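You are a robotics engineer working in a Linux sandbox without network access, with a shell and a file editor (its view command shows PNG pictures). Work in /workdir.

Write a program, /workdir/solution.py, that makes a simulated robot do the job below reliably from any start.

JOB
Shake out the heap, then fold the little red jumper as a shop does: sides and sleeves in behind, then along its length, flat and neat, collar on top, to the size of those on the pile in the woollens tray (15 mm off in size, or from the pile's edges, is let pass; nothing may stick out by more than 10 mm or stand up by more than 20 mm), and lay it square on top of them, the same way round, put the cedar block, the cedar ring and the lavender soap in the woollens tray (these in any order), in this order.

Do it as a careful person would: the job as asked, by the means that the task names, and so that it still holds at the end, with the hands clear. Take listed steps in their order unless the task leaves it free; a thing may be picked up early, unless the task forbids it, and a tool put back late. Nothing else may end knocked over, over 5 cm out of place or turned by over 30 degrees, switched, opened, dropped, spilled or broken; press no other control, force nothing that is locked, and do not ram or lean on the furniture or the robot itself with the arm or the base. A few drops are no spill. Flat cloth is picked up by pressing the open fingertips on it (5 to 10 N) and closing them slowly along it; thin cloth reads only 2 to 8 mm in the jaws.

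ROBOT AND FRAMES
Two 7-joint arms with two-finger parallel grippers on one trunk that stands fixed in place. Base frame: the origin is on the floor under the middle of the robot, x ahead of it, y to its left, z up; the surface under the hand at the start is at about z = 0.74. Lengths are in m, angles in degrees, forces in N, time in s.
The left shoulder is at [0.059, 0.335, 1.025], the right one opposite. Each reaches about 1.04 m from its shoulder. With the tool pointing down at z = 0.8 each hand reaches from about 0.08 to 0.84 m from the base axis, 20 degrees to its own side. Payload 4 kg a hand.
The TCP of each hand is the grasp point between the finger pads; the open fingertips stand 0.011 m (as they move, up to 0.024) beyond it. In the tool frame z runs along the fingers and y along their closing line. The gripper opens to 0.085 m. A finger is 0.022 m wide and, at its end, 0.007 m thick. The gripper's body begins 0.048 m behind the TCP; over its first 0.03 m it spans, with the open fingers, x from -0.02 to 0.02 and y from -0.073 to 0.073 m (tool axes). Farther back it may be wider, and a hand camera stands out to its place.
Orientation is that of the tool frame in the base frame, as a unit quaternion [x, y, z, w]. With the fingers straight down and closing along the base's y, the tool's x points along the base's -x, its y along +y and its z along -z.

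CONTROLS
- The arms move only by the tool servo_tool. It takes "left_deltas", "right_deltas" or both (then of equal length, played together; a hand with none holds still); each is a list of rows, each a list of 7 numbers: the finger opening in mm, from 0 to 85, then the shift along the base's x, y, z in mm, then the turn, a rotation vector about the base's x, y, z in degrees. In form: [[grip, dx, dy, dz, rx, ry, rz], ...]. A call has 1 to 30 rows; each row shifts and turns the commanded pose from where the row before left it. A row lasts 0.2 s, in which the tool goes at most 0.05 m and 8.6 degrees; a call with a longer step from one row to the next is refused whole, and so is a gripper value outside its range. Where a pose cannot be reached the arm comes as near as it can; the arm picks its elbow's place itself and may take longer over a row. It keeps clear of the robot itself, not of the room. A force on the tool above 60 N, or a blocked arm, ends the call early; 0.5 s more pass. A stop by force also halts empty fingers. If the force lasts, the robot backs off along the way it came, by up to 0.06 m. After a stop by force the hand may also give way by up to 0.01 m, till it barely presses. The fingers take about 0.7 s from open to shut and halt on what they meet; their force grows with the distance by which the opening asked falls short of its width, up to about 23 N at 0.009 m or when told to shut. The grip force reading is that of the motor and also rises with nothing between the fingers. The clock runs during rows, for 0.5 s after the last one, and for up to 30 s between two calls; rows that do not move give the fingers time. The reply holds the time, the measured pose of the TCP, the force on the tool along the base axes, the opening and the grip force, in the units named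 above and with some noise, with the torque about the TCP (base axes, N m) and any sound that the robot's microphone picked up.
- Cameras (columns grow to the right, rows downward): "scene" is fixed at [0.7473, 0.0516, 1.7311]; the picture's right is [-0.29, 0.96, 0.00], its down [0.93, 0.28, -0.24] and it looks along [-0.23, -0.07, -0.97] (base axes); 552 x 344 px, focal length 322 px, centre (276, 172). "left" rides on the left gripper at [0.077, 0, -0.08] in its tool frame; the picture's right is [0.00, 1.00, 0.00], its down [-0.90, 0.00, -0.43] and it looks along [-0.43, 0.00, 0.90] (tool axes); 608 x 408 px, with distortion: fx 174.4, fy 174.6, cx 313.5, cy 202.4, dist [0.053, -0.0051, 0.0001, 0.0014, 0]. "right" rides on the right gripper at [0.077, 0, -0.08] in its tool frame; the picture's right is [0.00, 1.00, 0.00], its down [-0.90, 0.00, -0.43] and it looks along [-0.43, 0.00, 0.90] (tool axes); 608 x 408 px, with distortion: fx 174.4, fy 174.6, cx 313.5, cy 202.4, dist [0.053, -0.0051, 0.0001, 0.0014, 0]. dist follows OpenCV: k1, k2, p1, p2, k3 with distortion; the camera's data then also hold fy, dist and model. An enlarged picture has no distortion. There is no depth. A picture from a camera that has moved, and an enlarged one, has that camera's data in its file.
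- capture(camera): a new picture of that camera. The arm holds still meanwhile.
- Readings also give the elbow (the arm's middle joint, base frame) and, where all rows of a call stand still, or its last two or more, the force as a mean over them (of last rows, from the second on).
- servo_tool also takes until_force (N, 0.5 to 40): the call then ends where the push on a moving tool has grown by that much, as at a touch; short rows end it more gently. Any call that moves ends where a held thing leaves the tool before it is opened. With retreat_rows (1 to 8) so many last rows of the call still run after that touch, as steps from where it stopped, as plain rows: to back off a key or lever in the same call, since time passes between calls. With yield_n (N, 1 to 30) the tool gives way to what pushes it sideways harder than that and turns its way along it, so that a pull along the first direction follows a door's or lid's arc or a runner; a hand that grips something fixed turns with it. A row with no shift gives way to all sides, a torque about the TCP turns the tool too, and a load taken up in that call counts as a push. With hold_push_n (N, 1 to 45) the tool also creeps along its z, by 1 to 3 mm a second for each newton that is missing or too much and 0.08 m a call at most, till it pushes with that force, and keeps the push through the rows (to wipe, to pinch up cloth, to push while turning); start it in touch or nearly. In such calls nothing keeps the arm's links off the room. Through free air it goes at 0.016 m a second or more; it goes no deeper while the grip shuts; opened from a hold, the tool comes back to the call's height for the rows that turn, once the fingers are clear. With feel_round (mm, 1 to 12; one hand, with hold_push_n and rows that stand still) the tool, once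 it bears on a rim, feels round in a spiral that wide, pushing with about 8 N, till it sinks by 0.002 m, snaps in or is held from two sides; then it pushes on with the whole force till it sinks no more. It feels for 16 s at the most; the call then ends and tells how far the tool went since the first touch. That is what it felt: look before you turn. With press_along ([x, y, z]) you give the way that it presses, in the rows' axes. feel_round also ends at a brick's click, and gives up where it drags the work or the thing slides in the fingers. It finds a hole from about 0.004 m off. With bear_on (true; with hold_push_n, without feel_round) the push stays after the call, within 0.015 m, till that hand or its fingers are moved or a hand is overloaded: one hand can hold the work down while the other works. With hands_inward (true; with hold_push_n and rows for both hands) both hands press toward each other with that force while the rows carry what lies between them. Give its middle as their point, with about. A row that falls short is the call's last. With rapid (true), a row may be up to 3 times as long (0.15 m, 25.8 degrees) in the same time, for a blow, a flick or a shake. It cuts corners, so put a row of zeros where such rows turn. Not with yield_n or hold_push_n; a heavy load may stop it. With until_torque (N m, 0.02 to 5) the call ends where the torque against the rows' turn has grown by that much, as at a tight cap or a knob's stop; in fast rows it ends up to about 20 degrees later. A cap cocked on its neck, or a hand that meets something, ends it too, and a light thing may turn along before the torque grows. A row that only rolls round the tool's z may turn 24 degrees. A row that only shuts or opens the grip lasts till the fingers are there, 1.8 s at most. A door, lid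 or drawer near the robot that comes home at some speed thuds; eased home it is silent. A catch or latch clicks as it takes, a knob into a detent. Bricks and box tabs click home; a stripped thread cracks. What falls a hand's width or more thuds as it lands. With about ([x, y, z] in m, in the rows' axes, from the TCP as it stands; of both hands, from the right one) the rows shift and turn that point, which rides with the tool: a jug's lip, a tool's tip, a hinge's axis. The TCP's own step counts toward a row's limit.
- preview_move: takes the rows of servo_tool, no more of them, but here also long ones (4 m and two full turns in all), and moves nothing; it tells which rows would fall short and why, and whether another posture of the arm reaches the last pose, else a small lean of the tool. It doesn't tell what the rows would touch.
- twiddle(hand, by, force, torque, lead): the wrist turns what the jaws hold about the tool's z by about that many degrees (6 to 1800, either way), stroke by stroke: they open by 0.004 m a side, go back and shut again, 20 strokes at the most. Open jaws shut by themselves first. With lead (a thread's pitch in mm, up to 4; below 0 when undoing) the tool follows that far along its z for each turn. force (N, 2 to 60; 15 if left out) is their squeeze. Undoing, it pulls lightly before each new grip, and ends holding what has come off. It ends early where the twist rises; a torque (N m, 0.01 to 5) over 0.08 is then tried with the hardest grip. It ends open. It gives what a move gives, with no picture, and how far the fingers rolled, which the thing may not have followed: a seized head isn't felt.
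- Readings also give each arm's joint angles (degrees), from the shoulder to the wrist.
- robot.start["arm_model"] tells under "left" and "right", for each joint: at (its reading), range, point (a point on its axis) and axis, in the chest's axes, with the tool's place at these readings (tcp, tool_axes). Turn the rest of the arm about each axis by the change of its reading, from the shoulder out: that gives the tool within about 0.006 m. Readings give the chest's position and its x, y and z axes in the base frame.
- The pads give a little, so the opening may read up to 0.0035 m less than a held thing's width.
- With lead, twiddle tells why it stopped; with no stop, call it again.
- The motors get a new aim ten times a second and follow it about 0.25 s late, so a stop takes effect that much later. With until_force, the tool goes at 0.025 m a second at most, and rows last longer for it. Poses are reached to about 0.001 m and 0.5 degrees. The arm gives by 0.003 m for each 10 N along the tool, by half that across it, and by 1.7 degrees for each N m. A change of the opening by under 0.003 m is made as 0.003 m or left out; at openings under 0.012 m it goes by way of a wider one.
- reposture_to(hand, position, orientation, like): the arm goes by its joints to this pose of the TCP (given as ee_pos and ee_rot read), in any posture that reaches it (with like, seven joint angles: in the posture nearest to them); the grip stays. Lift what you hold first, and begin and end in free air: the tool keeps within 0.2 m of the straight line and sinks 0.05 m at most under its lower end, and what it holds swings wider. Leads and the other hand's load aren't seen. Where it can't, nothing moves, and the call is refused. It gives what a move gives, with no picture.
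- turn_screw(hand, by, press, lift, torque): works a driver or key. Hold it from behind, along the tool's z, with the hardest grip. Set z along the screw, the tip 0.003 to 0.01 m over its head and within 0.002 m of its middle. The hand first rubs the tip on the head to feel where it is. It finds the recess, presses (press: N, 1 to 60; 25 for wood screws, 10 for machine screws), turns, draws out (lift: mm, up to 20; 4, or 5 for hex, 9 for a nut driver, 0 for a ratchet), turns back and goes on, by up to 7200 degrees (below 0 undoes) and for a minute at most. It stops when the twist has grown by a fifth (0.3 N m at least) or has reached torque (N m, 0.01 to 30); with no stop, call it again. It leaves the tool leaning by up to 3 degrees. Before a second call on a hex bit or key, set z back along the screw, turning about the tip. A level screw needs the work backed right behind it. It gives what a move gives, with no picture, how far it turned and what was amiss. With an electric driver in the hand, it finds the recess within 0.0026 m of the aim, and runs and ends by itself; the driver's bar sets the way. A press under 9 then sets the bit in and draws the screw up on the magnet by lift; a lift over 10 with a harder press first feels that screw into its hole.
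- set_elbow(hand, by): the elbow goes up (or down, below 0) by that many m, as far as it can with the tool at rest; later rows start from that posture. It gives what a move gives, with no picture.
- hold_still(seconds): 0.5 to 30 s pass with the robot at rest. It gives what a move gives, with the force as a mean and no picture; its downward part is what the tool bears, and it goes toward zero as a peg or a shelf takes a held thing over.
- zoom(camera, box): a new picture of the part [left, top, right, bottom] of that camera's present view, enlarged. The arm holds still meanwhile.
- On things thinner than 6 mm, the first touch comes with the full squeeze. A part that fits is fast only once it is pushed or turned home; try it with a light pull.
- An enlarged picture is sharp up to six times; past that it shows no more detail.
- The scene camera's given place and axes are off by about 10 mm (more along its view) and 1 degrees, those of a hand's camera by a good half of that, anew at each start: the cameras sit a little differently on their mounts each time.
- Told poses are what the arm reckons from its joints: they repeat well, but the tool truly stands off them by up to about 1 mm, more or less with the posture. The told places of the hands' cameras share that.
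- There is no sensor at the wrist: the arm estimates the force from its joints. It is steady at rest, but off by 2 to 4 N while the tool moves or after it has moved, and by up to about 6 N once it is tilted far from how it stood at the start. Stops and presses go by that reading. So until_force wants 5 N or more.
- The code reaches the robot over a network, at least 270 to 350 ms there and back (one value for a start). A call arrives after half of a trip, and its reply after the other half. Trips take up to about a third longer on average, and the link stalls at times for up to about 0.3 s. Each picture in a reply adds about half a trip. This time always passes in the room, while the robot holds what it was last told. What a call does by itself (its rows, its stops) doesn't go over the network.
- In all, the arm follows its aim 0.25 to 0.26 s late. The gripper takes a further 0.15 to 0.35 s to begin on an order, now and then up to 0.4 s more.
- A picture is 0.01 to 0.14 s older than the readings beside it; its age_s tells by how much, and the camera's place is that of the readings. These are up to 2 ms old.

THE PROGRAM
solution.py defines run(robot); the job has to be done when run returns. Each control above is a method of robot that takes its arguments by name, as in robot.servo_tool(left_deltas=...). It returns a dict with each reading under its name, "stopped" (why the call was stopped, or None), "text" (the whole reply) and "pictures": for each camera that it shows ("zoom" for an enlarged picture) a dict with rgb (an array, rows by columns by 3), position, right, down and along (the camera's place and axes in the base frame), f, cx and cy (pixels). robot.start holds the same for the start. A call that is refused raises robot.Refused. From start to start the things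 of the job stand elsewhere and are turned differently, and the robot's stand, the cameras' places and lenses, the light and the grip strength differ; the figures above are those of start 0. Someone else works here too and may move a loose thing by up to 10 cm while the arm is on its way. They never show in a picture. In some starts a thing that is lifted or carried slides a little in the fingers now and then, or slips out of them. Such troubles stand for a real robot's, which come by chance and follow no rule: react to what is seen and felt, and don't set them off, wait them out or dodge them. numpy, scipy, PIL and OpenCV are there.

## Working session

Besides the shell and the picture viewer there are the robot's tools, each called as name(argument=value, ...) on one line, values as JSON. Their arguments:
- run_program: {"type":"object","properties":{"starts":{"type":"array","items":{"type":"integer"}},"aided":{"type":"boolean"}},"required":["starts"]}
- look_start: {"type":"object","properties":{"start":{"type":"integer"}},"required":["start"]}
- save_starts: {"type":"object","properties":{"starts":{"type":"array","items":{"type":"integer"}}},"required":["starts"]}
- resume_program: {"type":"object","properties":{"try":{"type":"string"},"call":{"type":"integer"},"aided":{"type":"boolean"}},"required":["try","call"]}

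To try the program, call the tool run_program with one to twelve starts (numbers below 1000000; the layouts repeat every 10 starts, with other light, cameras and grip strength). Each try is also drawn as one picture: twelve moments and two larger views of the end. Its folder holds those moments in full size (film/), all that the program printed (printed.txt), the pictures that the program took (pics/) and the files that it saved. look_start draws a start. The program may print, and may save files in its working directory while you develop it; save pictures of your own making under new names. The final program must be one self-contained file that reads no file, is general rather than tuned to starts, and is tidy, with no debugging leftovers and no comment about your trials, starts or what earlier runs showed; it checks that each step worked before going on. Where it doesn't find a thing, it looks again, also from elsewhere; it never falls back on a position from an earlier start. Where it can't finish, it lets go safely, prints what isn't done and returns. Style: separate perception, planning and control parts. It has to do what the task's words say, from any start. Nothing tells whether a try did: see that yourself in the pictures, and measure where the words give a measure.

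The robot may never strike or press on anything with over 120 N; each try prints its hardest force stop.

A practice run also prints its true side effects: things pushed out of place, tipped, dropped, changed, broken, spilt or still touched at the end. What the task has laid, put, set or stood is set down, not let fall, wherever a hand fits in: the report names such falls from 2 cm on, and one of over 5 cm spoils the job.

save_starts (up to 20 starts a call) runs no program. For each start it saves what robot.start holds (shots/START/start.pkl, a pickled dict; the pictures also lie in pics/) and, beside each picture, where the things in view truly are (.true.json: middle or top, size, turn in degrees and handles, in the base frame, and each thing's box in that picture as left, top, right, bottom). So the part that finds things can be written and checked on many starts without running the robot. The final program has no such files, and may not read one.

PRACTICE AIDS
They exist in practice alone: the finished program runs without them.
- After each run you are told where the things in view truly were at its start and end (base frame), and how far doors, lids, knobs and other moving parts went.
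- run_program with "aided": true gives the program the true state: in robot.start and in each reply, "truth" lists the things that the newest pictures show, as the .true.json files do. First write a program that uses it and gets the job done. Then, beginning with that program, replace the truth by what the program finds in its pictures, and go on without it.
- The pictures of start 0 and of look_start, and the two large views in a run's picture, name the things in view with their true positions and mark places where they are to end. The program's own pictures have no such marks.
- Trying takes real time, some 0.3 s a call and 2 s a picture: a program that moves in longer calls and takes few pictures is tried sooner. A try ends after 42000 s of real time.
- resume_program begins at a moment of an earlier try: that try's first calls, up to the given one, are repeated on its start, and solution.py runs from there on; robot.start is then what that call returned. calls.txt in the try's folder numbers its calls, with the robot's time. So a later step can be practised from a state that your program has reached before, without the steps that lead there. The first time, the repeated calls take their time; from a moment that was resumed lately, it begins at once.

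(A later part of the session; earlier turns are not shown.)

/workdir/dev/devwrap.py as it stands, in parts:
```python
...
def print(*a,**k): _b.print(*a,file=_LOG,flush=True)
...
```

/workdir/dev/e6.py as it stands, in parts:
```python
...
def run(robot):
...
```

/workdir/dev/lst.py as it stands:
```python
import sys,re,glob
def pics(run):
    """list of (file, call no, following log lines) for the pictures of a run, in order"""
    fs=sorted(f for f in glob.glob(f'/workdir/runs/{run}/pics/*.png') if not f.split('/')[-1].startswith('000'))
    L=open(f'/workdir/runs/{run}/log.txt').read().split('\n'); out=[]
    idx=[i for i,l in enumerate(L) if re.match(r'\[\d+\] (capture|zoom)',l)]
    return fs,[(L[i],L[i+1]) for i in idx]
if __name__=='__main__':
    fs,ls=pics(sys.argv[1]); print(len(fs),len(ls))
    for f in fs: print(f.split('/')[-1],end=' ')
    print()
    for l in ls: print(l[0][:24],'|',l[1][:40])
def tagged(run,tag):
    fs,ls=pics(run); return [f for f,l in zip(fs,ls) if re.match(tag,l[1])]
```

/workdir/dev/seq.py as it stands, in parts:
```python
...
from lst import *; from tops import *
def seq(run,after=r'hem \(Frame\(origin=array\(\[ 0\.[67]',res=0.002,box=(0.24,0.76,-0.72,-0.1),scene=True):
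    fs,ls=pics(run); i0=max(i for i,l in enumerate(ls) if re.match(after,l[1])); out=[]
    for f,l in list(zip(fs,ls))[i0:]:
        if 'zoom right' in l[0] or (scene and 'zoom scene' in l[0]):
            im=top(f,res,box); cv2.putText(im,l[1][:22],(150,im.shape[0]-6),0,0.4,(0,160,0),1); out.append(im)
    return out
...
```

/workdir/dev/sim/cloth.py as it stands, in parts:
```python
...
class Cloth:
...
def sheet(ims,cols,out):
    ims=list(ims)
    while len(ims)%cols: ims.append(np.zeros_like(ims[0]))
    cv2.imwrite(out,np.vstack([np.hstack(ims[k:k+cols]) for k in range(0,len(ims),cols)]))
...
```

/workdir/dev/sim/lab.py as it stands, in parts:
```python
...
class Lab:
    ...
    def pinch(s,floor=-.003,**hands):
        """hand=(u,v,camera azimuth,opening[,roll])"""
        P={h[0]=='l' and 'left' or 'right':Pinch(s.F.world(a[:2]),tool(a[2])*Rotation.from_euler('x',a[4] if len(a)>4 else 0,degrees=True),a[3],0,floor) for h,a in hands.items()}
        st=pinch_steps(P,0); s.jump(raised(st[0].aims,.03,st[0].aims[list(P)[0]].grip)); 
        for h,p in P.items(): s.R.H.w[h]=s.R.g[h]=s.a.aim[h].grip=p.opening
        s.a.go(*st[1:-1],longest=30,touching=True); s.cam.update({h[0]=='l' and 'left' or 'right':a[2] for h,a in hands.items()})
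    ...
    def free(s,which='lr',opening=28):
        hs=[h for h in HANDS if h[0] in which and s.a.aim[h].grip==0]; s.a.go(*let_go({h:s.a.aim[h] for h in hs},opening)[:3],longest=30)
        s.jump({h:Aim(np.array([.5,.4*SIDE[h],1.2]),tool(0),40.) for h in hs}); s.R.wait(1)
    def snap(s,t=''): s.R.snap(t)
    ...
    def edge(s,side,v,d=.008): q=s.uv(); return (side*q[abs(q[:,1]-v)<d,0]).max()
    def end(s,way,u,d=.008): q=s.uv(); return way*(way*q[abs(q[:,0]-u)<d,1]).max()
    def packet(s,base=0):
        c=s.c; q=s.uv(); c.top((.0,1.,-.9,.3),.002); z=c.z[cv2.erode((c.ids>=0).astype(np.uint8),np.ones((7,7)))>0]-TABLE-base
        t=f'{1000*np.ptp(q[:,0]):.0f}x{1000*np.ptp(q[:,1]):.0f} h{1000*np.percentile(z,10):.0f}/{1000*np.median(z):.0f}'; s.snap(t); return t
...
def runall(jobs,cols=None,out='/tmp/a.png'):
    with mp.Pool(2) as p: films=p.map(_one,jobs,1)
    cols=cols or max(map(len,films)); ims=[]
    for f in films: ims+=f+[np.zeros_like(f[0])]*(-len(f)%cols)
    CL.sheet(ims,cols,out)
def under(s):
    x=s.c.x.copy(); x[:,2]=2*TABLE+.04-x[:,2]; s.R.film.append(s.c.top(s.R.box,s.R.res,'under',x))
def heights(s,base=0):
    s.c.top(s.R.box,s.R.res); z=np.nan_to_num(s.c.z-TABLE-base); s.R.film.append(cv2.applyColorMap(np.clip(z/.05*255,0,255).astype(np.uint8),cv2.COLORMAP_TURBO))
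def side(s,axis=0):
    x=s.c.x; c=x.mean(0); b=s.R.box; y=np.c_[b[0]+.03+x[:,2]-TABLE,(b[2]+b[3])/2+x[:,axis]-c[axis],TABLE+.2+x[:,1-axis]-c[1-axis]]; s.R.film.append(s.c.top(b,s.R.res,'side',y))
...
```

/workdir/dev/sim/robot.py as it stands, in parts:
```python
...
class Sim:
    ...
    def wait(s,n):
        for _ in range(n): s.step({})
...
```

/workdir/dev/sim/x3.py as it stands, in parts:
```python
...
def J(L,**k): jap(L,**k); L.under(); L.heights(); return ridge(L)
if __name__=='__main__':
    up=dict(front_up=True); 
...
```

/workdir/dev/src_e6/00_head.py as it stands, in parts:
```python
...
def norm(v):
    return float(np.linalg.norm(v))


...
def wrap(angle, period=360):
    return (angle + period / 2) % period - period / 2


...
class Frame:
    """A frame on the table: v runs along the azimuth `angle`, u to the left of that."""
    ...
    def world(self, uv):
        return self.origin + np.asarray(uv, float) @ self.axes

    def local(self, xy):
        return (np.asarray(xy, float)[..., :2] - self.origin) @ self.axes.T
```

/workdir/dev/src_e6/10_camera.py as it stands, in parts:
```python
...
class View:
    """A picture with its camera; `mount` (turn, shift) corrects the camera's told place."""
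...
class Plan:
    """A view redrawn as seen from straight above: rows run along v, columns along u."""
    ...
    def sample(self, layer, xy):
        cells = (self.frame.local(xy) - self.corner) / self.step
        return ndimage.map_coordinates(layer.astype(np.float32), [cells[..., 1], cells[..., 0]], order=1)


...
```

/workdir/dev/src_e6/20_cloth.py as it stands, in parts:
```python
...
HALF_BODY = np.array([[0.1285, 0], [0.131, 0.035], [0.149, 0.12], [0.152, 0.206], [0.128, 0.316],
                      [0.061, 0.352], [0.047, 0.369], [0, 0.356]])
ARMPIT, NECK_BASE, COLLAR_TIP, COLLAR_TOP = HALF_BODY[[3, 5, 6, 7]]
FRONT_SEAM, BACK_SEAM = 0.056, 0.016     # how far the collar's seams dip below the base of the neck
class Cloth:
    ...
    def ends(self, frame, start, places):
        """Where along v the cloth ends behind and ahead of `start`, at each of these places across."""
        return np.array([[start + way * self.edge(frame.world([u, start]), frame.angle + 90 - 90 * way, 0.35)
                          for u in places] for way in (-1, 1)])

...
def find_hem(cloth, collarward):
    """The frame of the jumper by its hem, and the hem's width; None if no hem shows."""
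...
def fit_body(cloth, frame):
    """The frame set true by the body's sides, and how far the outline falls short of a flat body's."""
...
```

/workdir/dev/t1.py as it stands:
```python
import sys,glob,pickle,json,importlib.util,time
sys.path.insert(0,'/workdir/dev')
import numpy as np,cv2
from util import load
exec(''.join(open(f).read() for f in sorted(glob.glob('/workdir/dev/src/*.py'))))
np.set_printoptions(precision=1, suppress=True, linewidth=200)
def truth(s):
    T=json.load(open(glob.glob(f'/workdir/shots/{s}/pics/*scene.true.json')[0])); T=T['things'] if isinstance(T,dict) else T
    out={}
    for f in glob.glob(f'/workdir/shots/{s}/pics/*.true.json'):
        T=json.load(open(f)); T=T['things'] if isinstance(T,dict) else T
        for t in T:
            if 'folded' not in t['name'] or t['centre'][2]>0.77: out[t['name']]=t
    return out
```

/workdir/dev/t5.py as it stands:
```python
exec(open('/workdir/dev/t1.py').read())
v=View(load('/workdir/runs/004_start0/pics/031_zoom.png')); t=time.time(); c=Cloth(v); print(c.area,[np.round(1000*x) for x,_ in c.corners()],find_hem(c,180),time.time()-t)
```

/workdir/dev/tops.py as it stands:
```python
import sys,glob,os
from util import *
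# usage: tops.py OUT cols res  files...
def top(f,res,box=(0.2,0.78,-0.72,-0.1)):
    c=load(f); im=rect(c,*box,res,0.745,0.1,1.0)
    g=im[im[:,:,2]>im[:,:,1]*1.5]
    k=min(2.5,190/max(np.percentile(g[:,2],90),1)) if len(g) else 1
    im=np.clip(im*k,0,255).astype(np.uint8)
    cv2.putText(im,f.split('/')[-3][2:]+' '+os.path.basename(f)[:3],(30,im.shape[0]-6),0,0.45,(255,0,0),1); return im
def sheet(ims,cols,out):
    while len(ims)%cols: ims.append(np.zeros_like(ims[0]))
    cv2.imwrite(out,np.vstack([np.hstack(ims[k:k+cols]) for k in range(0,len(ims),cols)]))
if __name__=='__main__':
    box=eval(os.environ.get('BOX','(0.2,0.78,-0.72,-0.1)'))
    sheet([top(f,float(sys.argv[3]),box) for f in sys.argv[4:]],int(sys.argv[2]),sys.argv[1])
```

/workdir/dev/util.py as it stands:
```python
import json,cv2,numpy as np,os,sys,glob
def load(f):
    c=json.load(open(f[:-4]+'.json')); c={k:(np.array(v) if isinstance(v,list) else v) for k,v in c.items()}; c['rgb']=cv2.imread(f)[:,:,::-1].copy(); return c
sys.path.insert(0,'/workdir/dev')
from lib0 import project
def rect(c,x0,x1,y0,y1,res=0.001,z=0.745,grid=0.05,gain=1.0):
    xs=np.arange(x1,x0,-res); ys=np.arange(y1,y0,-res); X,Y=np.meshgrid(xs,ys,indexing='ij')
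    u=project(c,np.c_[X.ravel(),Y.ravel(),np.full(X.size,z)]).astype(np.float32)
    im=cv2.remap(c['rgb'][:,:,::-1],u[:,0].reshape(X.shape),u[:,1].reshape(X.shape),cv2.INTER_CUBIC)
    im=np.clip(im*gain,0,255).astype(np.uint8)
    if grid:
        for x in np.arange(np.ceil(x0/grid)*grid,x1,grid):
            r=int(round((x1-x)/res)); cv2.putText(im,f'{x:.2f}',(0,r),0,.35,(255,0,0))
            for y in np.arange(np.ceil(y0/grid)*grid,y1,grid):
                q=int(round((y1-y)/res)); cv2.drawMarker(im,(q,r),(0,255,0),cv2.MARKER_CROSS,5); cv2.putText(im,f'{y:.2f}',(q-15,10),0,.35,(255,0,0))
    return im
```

View /tmp/a.png

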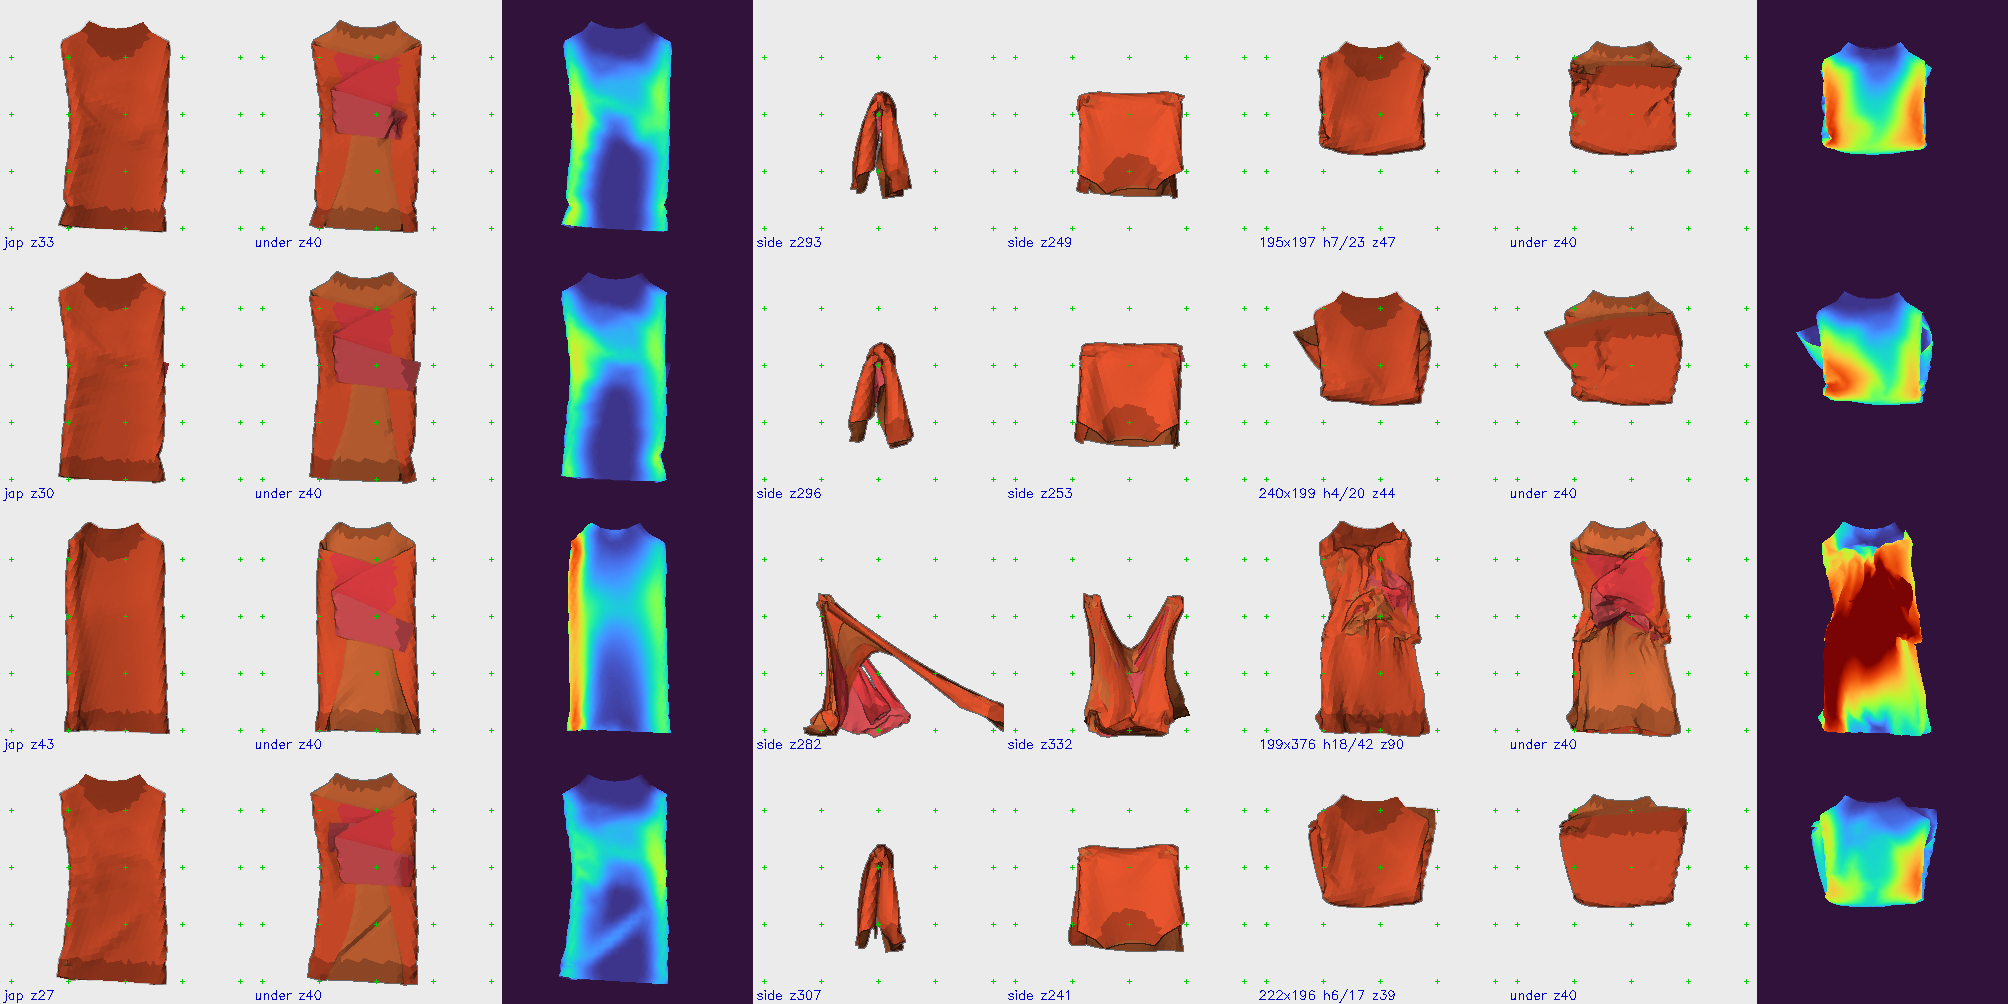

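```bash
cd /workdir/dev/sim; export OMP_NUM_THREADS=1; cat > x4.py <<'E'
from lab import *
def jap(L,W=.092,Wh=.07,vs=.318,vh=.02,r1=.375,r2=.205,r2h=.14,sp=.04,pull=.005,end=0.,last=.02,op=44):
    L.pinch(l=(W,vs,0,op),r=(Wh,vh,0,op))
    def go(pts,speed): L.go(l=[(u,vs+pull*k,h) for u,h,du,dh,k in pts],r=[(u+du,vh-pull*k,h+dh) for u,h,du,dh,k in pts],speed=speed)
    go([(.07,.12,0,0,1),(0,.32,0,0,1),(-.03,.53,0,0,1)],.07); L.R.wait(4)
    u1=-W+(r1-r2); d=r2h-r2
    go([(u1-(.49-r1),.49,0,d/2,1),(u1,r1,0,d/2,1),(-W,r2,W-Wh,d,1),(W+end,last,Wh-W,0,0)],sp); L.free(); L.snap('jap')
    return [[round(1000*L.edge(sd,v)) for v in(.01,.06,.12,.18,.24,.3)] for sd in(1,-1)]
def ridge(L,v=.19,op=44,inset=.014,pts=[(.37,.2),(.31,.16),(.24,.09),(.18,.025)],sp=.04,pull=0,view=False):
    v+=L.end(-1,0); uL,uR=L.edge(1,v)-inset,-L.edge(-1,v)+inset; L.pinch(l=(uL,v,-90,op),r=(uR,v,90,op)); uL+=pull; uR-=pull
    pts=[(v,.23),(pts[0][0],.23)]+pts
    L.go(l=[(uL,*p) for p in pts[:2]],r=[(uR,*p) for p in pts[:2]]); L.R.wait(3)
    if view: L.side(0); L.side(1)
    L.go(l=[(uL,*p) for p in pts[2:]],r=[(uR,*p) for p in pts[2:]],speed=sp); L.free(); r=L.packet(); L.under(); L.heights(); return r
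def J(L,rk={},**k): e=jap(L,**k); L.under(); L.heights(); return e,ridge(L,**rk)
up=dict(front_up=True)
if __name__=='__main__':
    runall([(J,dict(par=up)),(J,dict(par=up,vh=.05,vs=.31)),(J,dict(par=up,pull=.015)),(J,dict(par=up,Wh=.06,r2h=.125,pull=.01)),
      (J,dict(par=up,rk=dict(pts=[(.42,.19),(.33,.14),(.24,.07),(.18,.025)]))),(J,dict(par=up,rk=dict(pts=[(.45,.17),(.3,.09),(.18,.025)],sp=.07)))])
E
python x4.py
```

```text
J {'par': {'front_up': True}, 'vh': 0.05, 'vs': 0.31} ([[98, 92, 96, 100, 108, 118], [72, 75, 80, 79, 77, 78]], '213x192 h9/29') (15s)
J {'par': {'front_up': True}} ([[91, 93, 95, 95, 104, 117], [75, 76, 79, 80, 80, 79]], '217x198 h5/25') (15s)
J {'par': {'front_up': True}, 'pull': 0.015} ([[97, 95, 93, 91, 102, 115], [81, 82, 85, 85, 82, 82]], '230x198 h4/25') (15s)
J {'par': {'front_up': True}, 'Wh': 0.06, 'r2h': 0.125, 'pull': 0.01} ([[83, 86, 89, 91, 101, 115], [64, 69, 74, 80, 81, 80]], '192x180 h13/34') (15s)
J {'par': {'front_up': True}, 'rk': {'pts': [(0.45, 0.17), (0.3, 0.09), (0.18, 0.025)], 'sp': 0.07}} ([[91, 93, 95, 95, 104, 117], [75, 76, 79, 80, 80, 79]], '216x185 h6/22') (15s)
J {'par': {'front_up': True}, 'rk': {'pts': [(0.42, 0.19), (0.33, 0.14), (0.24, 0.07), (0.18, 0.025)]}} ([[91, 93, 95, 95, 104, 117], [75, 76, 79, 80, 80, 79]], '224x186 h7/22') (15s)
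```

View /tmp/a.png

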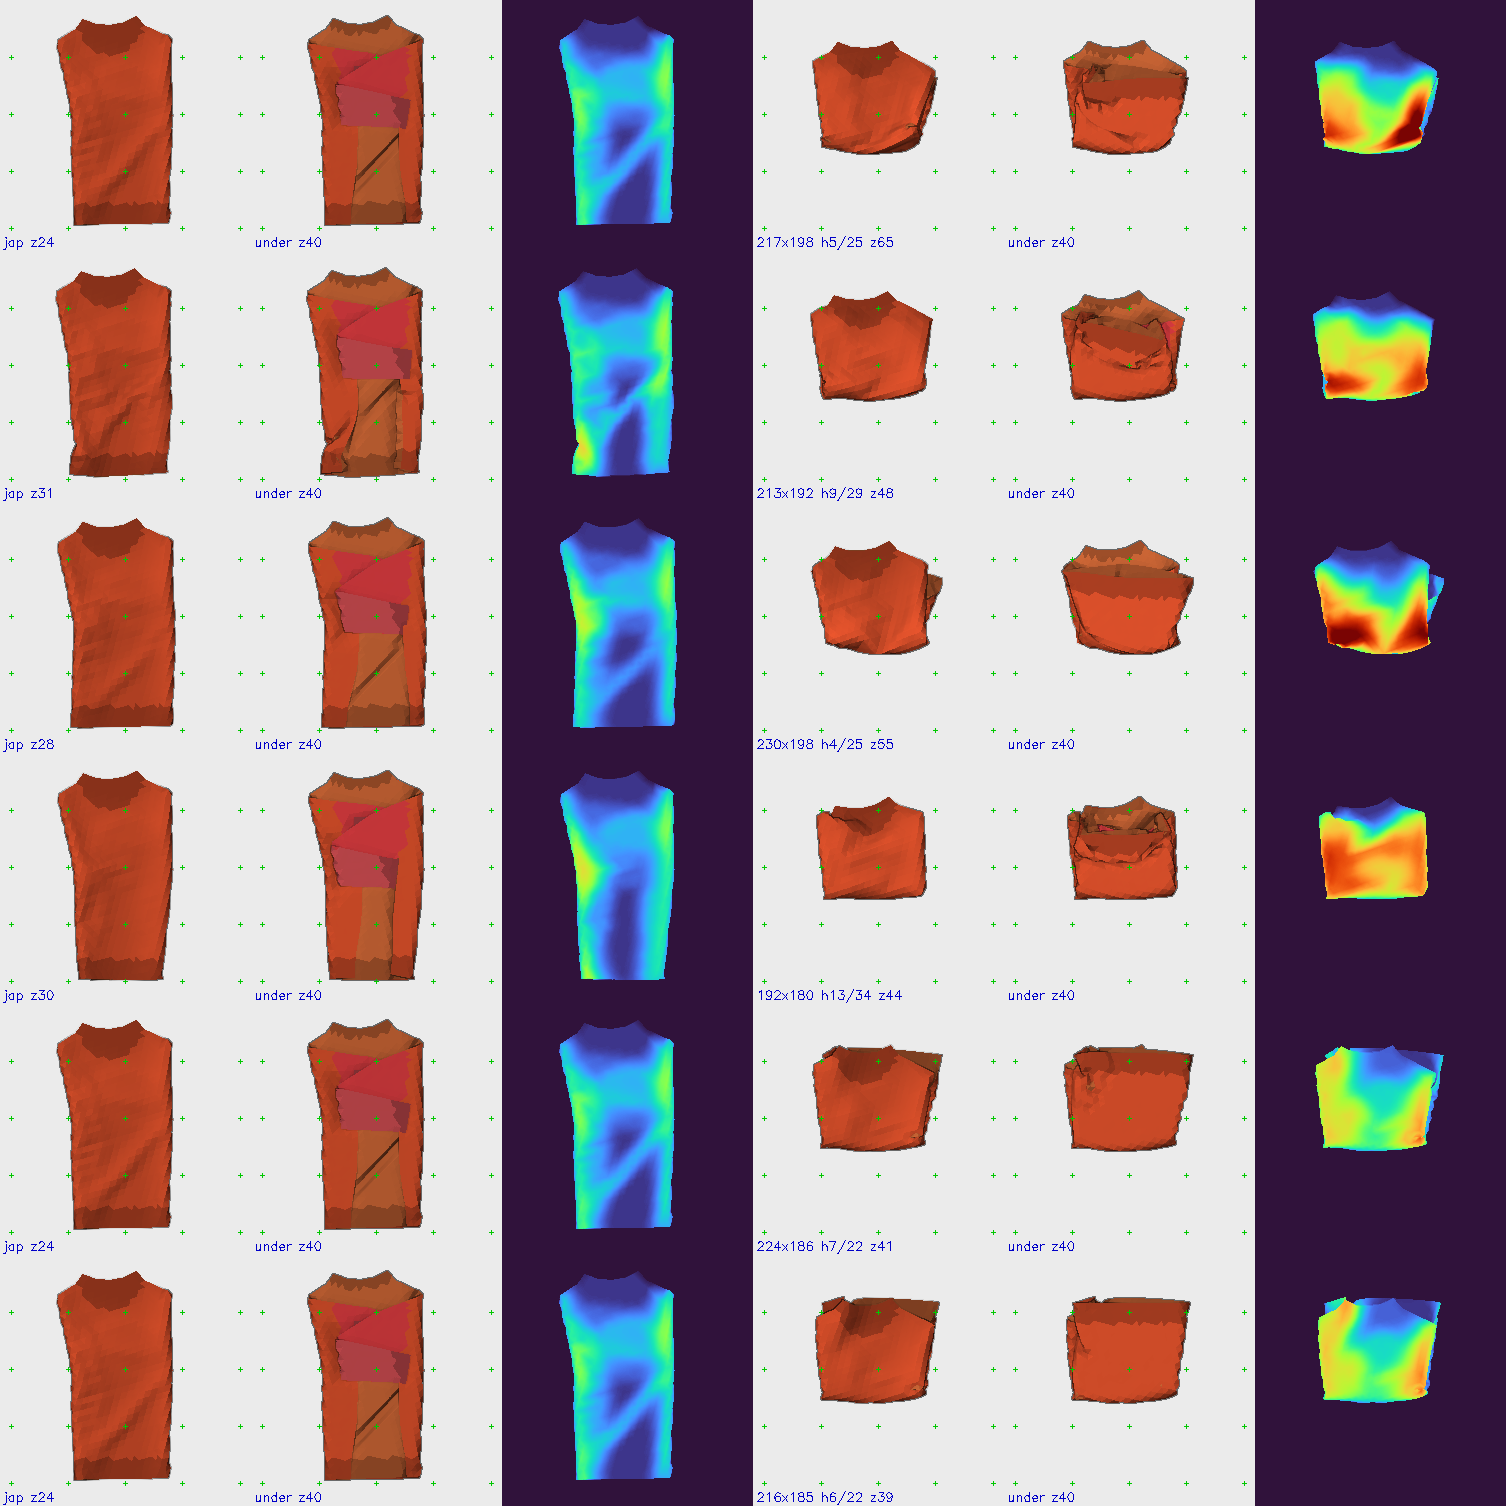

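```bash
cd /workdir/runs; for k in 0 1 2 3 4 5 6 7 8 9 10 11; do echo -n "$k: "; grep "^hem" 011_start$k/log.txt | sed -e 's/hem (Frame(origin=array(//; s/), angle=/ /; s/np.float64(//' | awk '{printf "%s %s %s %s %.0f | ", $1,$2,$3,$4,$4}' | cut -c1-200; echo; done; cd ../dev; export OMP_NUM_THREADS=1; python - <<'E'
from lst import *
import subprocess,os,re
fs=[]
for k in range(12):
    f,l=pics(f'011_start{k}')
    fs+=[a for a,b in zip(f,l) if re.match(r'hem (None|\(Frame\(origin=array\(\[ 0\.[23])',b[1])]
print(len(fs))
subprocess.run(['python','tops.py','/tmp/b.png','6','0.0028']+fs[:24],env=dict(os.environ,BOX='(0.2,0.72,-0.92,-0.1)'))
E
```

```text
0: [ 0.297, -0.506] -8.310277167524205), -8 | [ 0.686, -0.398] -179.68169338854864), -180 | [ 0.684, -0.401] -179.36340642403653), -179 | 

1: hem None   0 | [ 0.304, -0.537] 5.194428907734789), 5 | [ 0.682, -0.398] -178.3909910939526), -178 | [ 0.692, -0.4 ] 0 | 

2: [ 0.317, -0.499] 0.658543177563601), 1 | [ 0.695, -0.398] -180.97653803576156), -181 | [ 0.692, -0.397] -177.03906386583623), -177 | 

3: [ 0.308, -0.5 ] 0 | [ 0.685, -0.393] -178.64414002389333), -179 | [ 0.686, -0.401] -177.6420940292831), -178 | 

4: [ 0.305, -0.524] 1.6554865391192948), 2 | [ 0.692, -0.391] -179.0122396003602), -179 | [ 0.689, -0.401] -179.3376505526278), -179 | 

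5: hem None   0 | hem None   0 | [ 0.303, -0.498] -1.4210854715202004e-14), -0 | [ 0.709, -0.403] -182.41465652085083), -182 | [ 0.689, -0.401] -175.91438322002512), -176 | 

6: hem None   0 | hem None   0 | [ 0.307, -0.511] 2.792702365713282), 3 | [ 0.678, -0.408] -181.30938981941057), -181 | 

7: [ 0.314, -0.488] -3.12213046211572), -3 | [ 0.689, -0.395] -179.3259631020155), -179 | [ 0.71 , -0.407] -0 | 

8: [ 0.314, -0.515] -2.8945126923575515), -3 | [ 0.705, -0.398] -180.6510603802295), -181 | [ 0.69 , -0.399] -0 | 

9: hem None   0 | hem None   0 | [ 0.298, -0.537] 2.400214460856631), 2 | [ 0.678, -0.396] -178.70540048183574), -179 | 

10: [ 0.275, -0.518] 3.1798301198642207), 3 | [ 0.69 , -0.395] -0 | 

11: [ 0.304, -0.461] -3.638186577864687), -4 | [ 0.693, -0.399] -180.0), -180 | 

19
```

View /tmp/b.png

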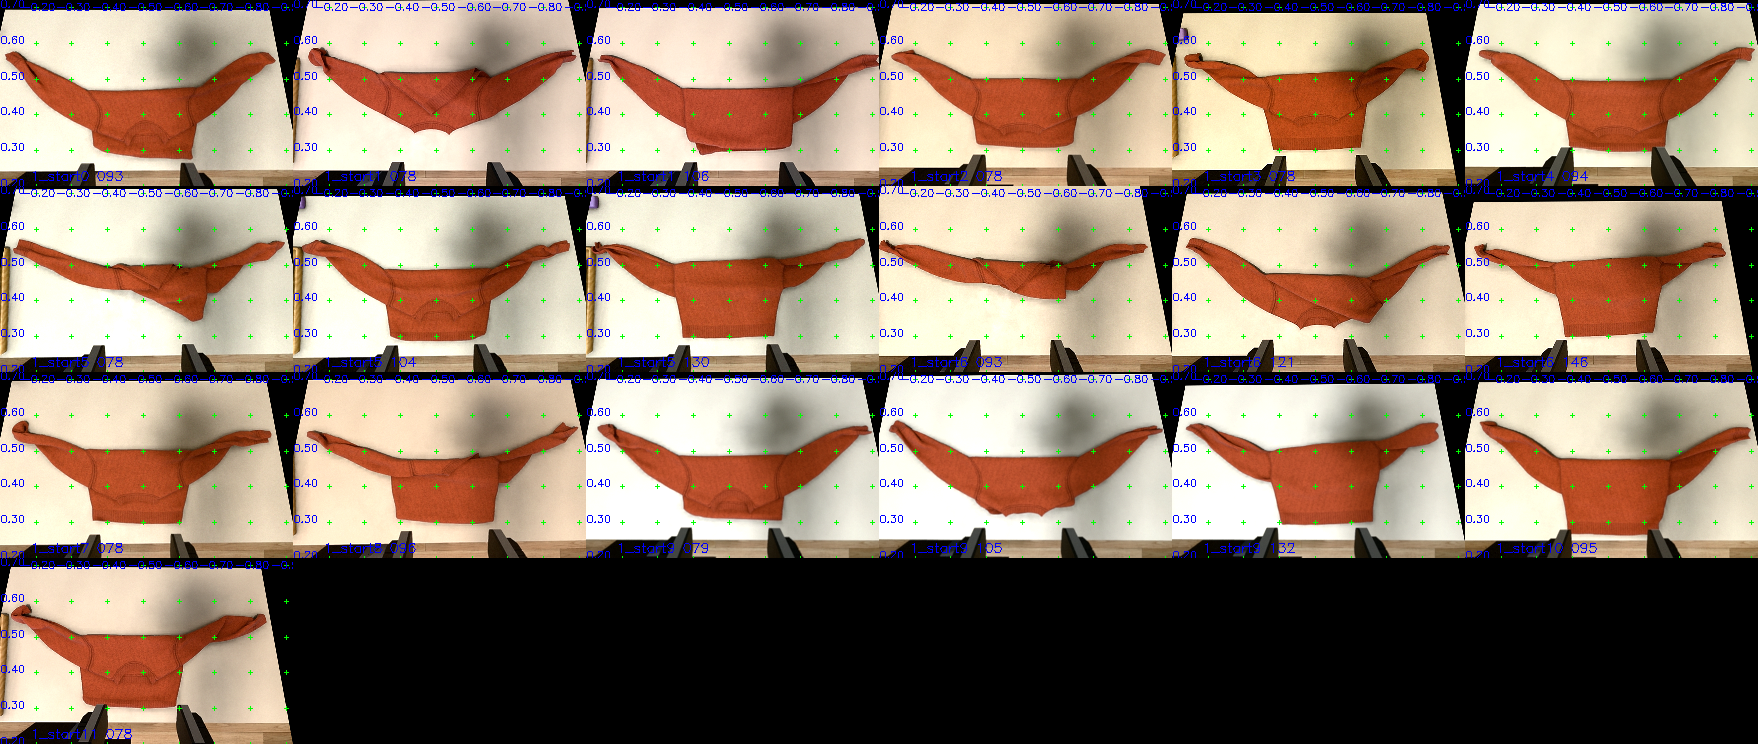

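```bash
cd /workdir/dev; export OMP_NUM_THREADS=1; cat util.py | head -20; cat > t8.py <<'E'
exec(open('/workdir/dev/t1.py').read())
from lst import *
import os
def collar_outline():
    half=HALF_BODY[4:]; d=np.r_[0,np.cumsum(np.linalg.norm(np.diff(half,axis=0),axis=1))]; t=np.linspace(0.045,d[-1],16)
    p=np.c_[np.interp(t,d,half[:,0]),np.interp(t,d,half[:,1])]; return np.vstack([p,p*[-1,1]])
def fit_collar(cloth,frame):
    m=cloth.mask.astype(np.uint8); sd=(cv2.distanceTransform(m,cv2.DIST_L2,3)-cv2.distanceTransform(1-m,cv2.DIST_L2,3))*cloth.plan.step
    P=collar_outline()-COLLAR_TOP; top=np.median(cloth.ends(frame,0.2,[-.02,0,.02])[1])
    fits=[least_squares(lambda x:cloth.plan.sample(sd,Frame(x[:2],x[2]).world(P))/0.002,[*frame.world([u,top]),frame.angle],loss='soft_l1',x_scale=[.01,.01,5],diff_step=1e-3) for u in(-.02,0,.02)]
    f=min(fits,key=lambda f:f.cost); F=Frame(f.x[:2],f.x[2]); return Frame(F.world(-COLLAR_TOP),F.angle),f.cost/len(P)
def seams(view,frame):
    plan = Plan(view, frame, (-0.09, 0.09), (0.24, 0.39), 0.005)
    light = np.log(plan.rgb[..., 0] + 4)
    lines = np.clip(cv2.GaussianBlur(light, (0, 0), 4) - cv2.GaussianBlur(light, (0, 0), 1.3), -0.1, 0.1)
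    turns = np.radians(np.linspace(-48, 48, 41)); scores=[]
    for dip in (FRONT_SEAM, BACK_SEAM):
        seam = np.c_[NECK_BASE[0] * np.sin(turns), NECK_BASE[1] - dip * np.cos(turns)]
        scores.append(max((round(float(np.percentile(plan.sample(lines, frame.world(seam + [u, v])), 30)),3),round(u*1000),round(v*1000)) for u in np.arange(-0.006, 0.007, 0.002) for v in np.arange(-0.012, 0.0121, 0.001)))
    return scores,plan
if __name__=='__main__':
    ims=[]
    for k in range(12):
        f,l=pics(f'011_start{k}')
        for a,b in zip(f,l):
            if re.match(r'hem \(Frame\(origin=array\(\[ 0\.[67]',b[1]):
                c=Cloth(View(load(a))); h=find_hem(c,180)
                if not h: print(k,'none'); continue
                F,flaw=fit_body(c,h[0]); G,cost=fit_collar(c,F); sc,plan=seams(c.view,G); print(k,np.round(1000*F.local(G.world(COLLAR_TOP))),round(wrap(G.angle-F.angle)),round(cost,2),sc)
                im=np.clip(plan.rgb[::-1,:,::-1]*170/np.percentile(plan.rgb[:80,:,0],70),0,255).astype(np.uint8).copy()
                for p in collar_outline(): cv2.circle(im,(int((p[0]+.09)*1000),int((.39-p[1])*1000)),1,(255,0,0),-1)
                cv2.putText(im,str(k),(3,140),0,.5,(255,255,255)); ims.append(cv2.resize(im,None,fx=1.5,fy=1.5))
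    from tops import sheet; sheet(ims,7,'/tmp/b.png')
E
python t8.py
```

```text
import json,cv2,numpy as np,os,sys,glob
def load(f):
    c=json.load(open(f[:-4]+'.json')); c={k:(np.array(v) if isinstance(v,list) else v) for k,v in c.items()}; c['rgb']=cv2.imread(f)[:,:,::-1].copy(); return c
sys.path.insert(0,'/workdir/dev')
from lib0 import project
def rect(c,x0,x1,y0,y1,res=0.001,z=0.745,grid=0.05,gain=1.0):
    xs=np.arange(x1,x0,-res); ys=np.arange(y1,y0,-res); X,Y=np.meshgrid(xs,ys,indexing='ij')
    u=project(c,np.c_[X.ravel(),Y.ravel(),np.full(X.size,z)]).astype(np.float32)
    im=cv2.remap(c['rgb'][:,:,::-1],u[:,0].reshape(X.shape),u[:,1].reshape(X.shape),cv2.INTER_CUBIC)
    im=np.clip(im*gain,0,255).astype(np.uint8)
    if grid:
        for x in np.arange(np.ceil(x0/grid)*grid,x1,grid):
            r=int(round((x1-x)/res)); cv2.putText(im,f'{x:.2f}',(0,r),0,.35,(255,0,0))
            for y in np.arange(np.ceil(y0/grid)*grid,y1,grid):
                q=int(round((y1-y)/res)); cv2.drawMarker(im,(q,r),(0,255,0),cv2.MARKER_CROSS,5); cv2.putText(im,f'{y:.2f}',(q-15,10),0,.35,(255,0,0))
    return im
0 [-19. 320.] -3 1.68 [(-0.002, 0, 11), (0.006, 6, 4)]
0 [ 28. 309.] 7 2.65 [(-0.003, 6, -10), (0.002, 6, 3)]
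1 [ 24. 312.] 11 0.58 [(-0.0, 2, -5), (0.016, -4, 6)]
1 [  2. 310.] 6 1.01 [(0.033, 6, 11), (0.012, 0, 4)]
2 [ -5. 326.] -3 0.59 [(0.001, 0, -12), (0.021, 0, 10)]
2 [ -9. 315.] -3 0.89 [(-0.002, 6, 6), (0.022, -6, 6)]
3 [-14. 336.] -4 0.46 [(0.001, 0, -12), (0.025, 4, 9)]
3 [ -1. 336.] -1 0.75 [(-0.002, 6, -12), (0.024, 0, 7)]
4 [  3. 327.] 0 0.51 [(-0.0, 4, -12), (0.024, -2, 8)]
4 [  4. 322.] 0 0.92 [(-0.001, -6, 3), (0.026, 6, 6)]
5 [ -6. 362.] -3 0.69 [(0.002, 2, 8), (0.028, 4, 10)]
5 [  5. 355.] 1 0.63 [(0.001, -2, -12), (0.021, 4, 7)]
6 [ -4. 329.] -1 0.53 [(0.001, 4, -10), (0.025, -6, 9)]
7 [ -7. 330.] -3 0.62 [(0.001, 2, -8), (0.019, 2, 10)]
7 [ -7. 346.] -3 1.11 [(-0.002, 0, -12), (0.021, -2, 6)]
8 [  3. 300.] -4 1.82 [(-0.0, 4, -2), (0.012, -2, 11)]
8 [  2. 310.] -1 0.98 [(-0.002, -4, 11), (0.026, -2, 6)]
9 [  4. 338.] 1 1.38 [(0.01, 4, 12), (0.01, 6, 4)]
10 [ -4. 336.] -2 0.63 [(-0.001, 6, 9), (0.02, 6, 7)]
11 [ -3. 302.] 3 1.46 [(-0.003, 0, -6), (0.009, 6, 10)]
```

View /tmp/b.png

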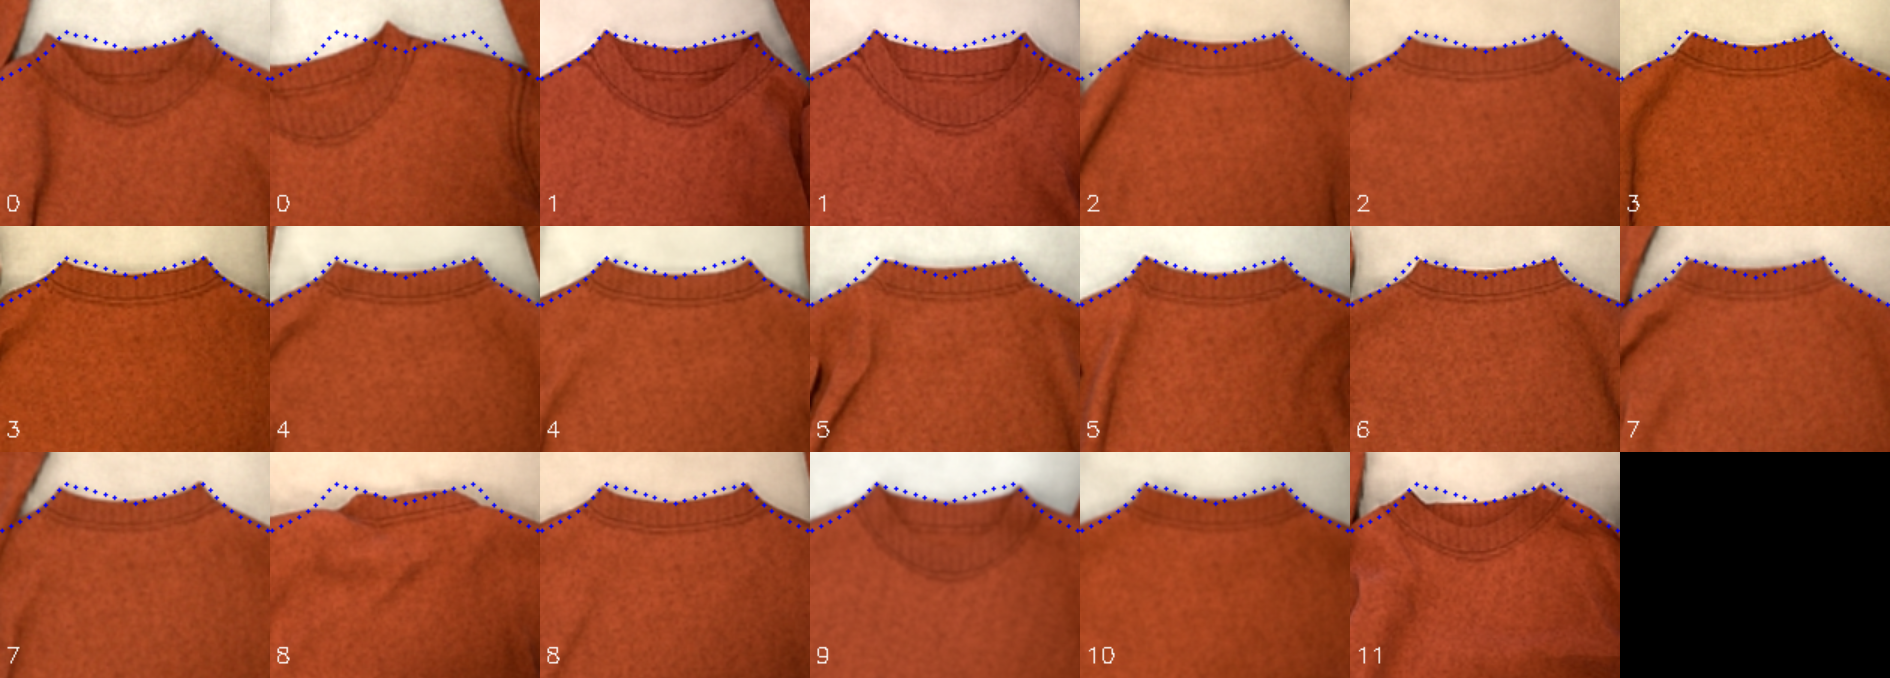

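```bash
cd /workdir/dev; export OMP_NUM_THREADS=1; python - <<'E'
s=open('t8.py').read()
old=s[s.index("    turns = np.radians"):s.index("if __name__")]
new='''    turns = np.radians(np.linspace(-42, 42, 31))
    def best(dips,radii):
        U,D,Rr=np.meshgrid(np.arange(-0.016,0.017,0.002),dips,radii); U,D,Rr=(a.reshape(-1,1) for a in(U,D,Rr))
        arcs=np.stack([U+0.058*np.sin(turns), 0.352-D+Rr*(1-np.cos(turns))],-1)
        sc=np.percentile(plan.sample(lines,frame.world(arcs)),25,axis=1); i=np.argmax(sc)
        return round(float(sc[i]),3),[round(1000*a[i,0]) for a in(U,D,Rr)]
    return [best(np.arange(0.028,0.066,0.001),[.04,.05,.06,.07]),best(np.arange(0.004,0.02,0.001),[.01,.02])],plan
'''
s=s.replace(old,new).replace("x_scale=[.01,.01,5],diff_step=1e-3) for u in(-.02,0,.02)]","x_scale=[.01,.01,5],diff_step=1e-3) for u in(-.05,-.025,0,.025,.05)]")
open('t8.py','w').write(s)
E
python t8.py
```

```text
0 [-19. 320.] -3 1.68 [(0.031, [-6, 39, 50]), (0.013, [-2, 12, 20])]
0 [ 51. 308.] 11 2.58 [(-0.002, [16, 60, 60]), (-0.001, [-8, 11, 10])]
1 [ 24. 312.] 11 0.58 [(0.034, [4, 40, 60]), (0.025, [2, 10, 20])]
1 [  2. 310.] 6 1.01 [(0.033, [6, 45, 50]), (0.023, [4, 12, 20])]
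2 [ -5. 326.] -3 0.59 [(0.001, [8, 36, 40]), (0.018, [2, 6, 20])]
2 [ -9. 315.] -3 0.89 [(0.001, [0, 41, 70]), (0.018, [-8, 10, 20])]
3 [-14. 336.] -4 0.46 [(-0.0, [-4, 48, 60]), (0.027, [0, 8, 20])]
3 [ -1. 336.] -2 0.75 [(0.002, [6, 38, 40]), (0.027, [-6, 10, 20])]
4 [  3. 327.] 0 0.51 [(0.001, [8, 37, 40]), (0.027, [-2, 9, 20])]
4 [  4. 322.] 0 0.92 [(0.001, [2, 40, 70]), (0.024, [12, 10, 10])]
5 [ -6. 362.] -3 0.69 [(0.001, [-2, 49, 60]), (0.027, [-2, 6, 10])]
5 [  5. 355.] 1 0.63 [(0.002, [0, 39, 70]), (0.019, [2, 10, 20])]
6 [ -4. 329.] -1 0.53 [(0.002, [-16, 51, 40]), (0.027, [-2, 7, 20])]
7 [ -7. 330.] -3 0.62 [(0.001, [-12, 65, 70]), (0.019, [-4, 6, 20])]
7 [ -7. 346.] -3 1.11 [(0.001, [-2, 39, 50]), (0.02, [-10, 10, 20])]
8 [ -2. 300.] -4 1.76 [(0.016, [-16, 46, 40]), (0.024, [-16, 6, 20])]
8 [  3. 310.] -1 0.98 [(0.001, [12, 43, 40]), (0.026, [-6, 11, 20])]
9 [  4. 338.] 1 1.38 [(0.025, [2, 42, 60]), (0.015, [0, 11, 20])]
10 [ -4. 336.] -2 0.63 [(0.001, [0, 36, 70]), (0.018, [2, 9, 20])]
11 [ -3. 302.] 3 1.46 [(0.028, [-10, 28, 50]), (0.007, [6, 6, 20])]
```

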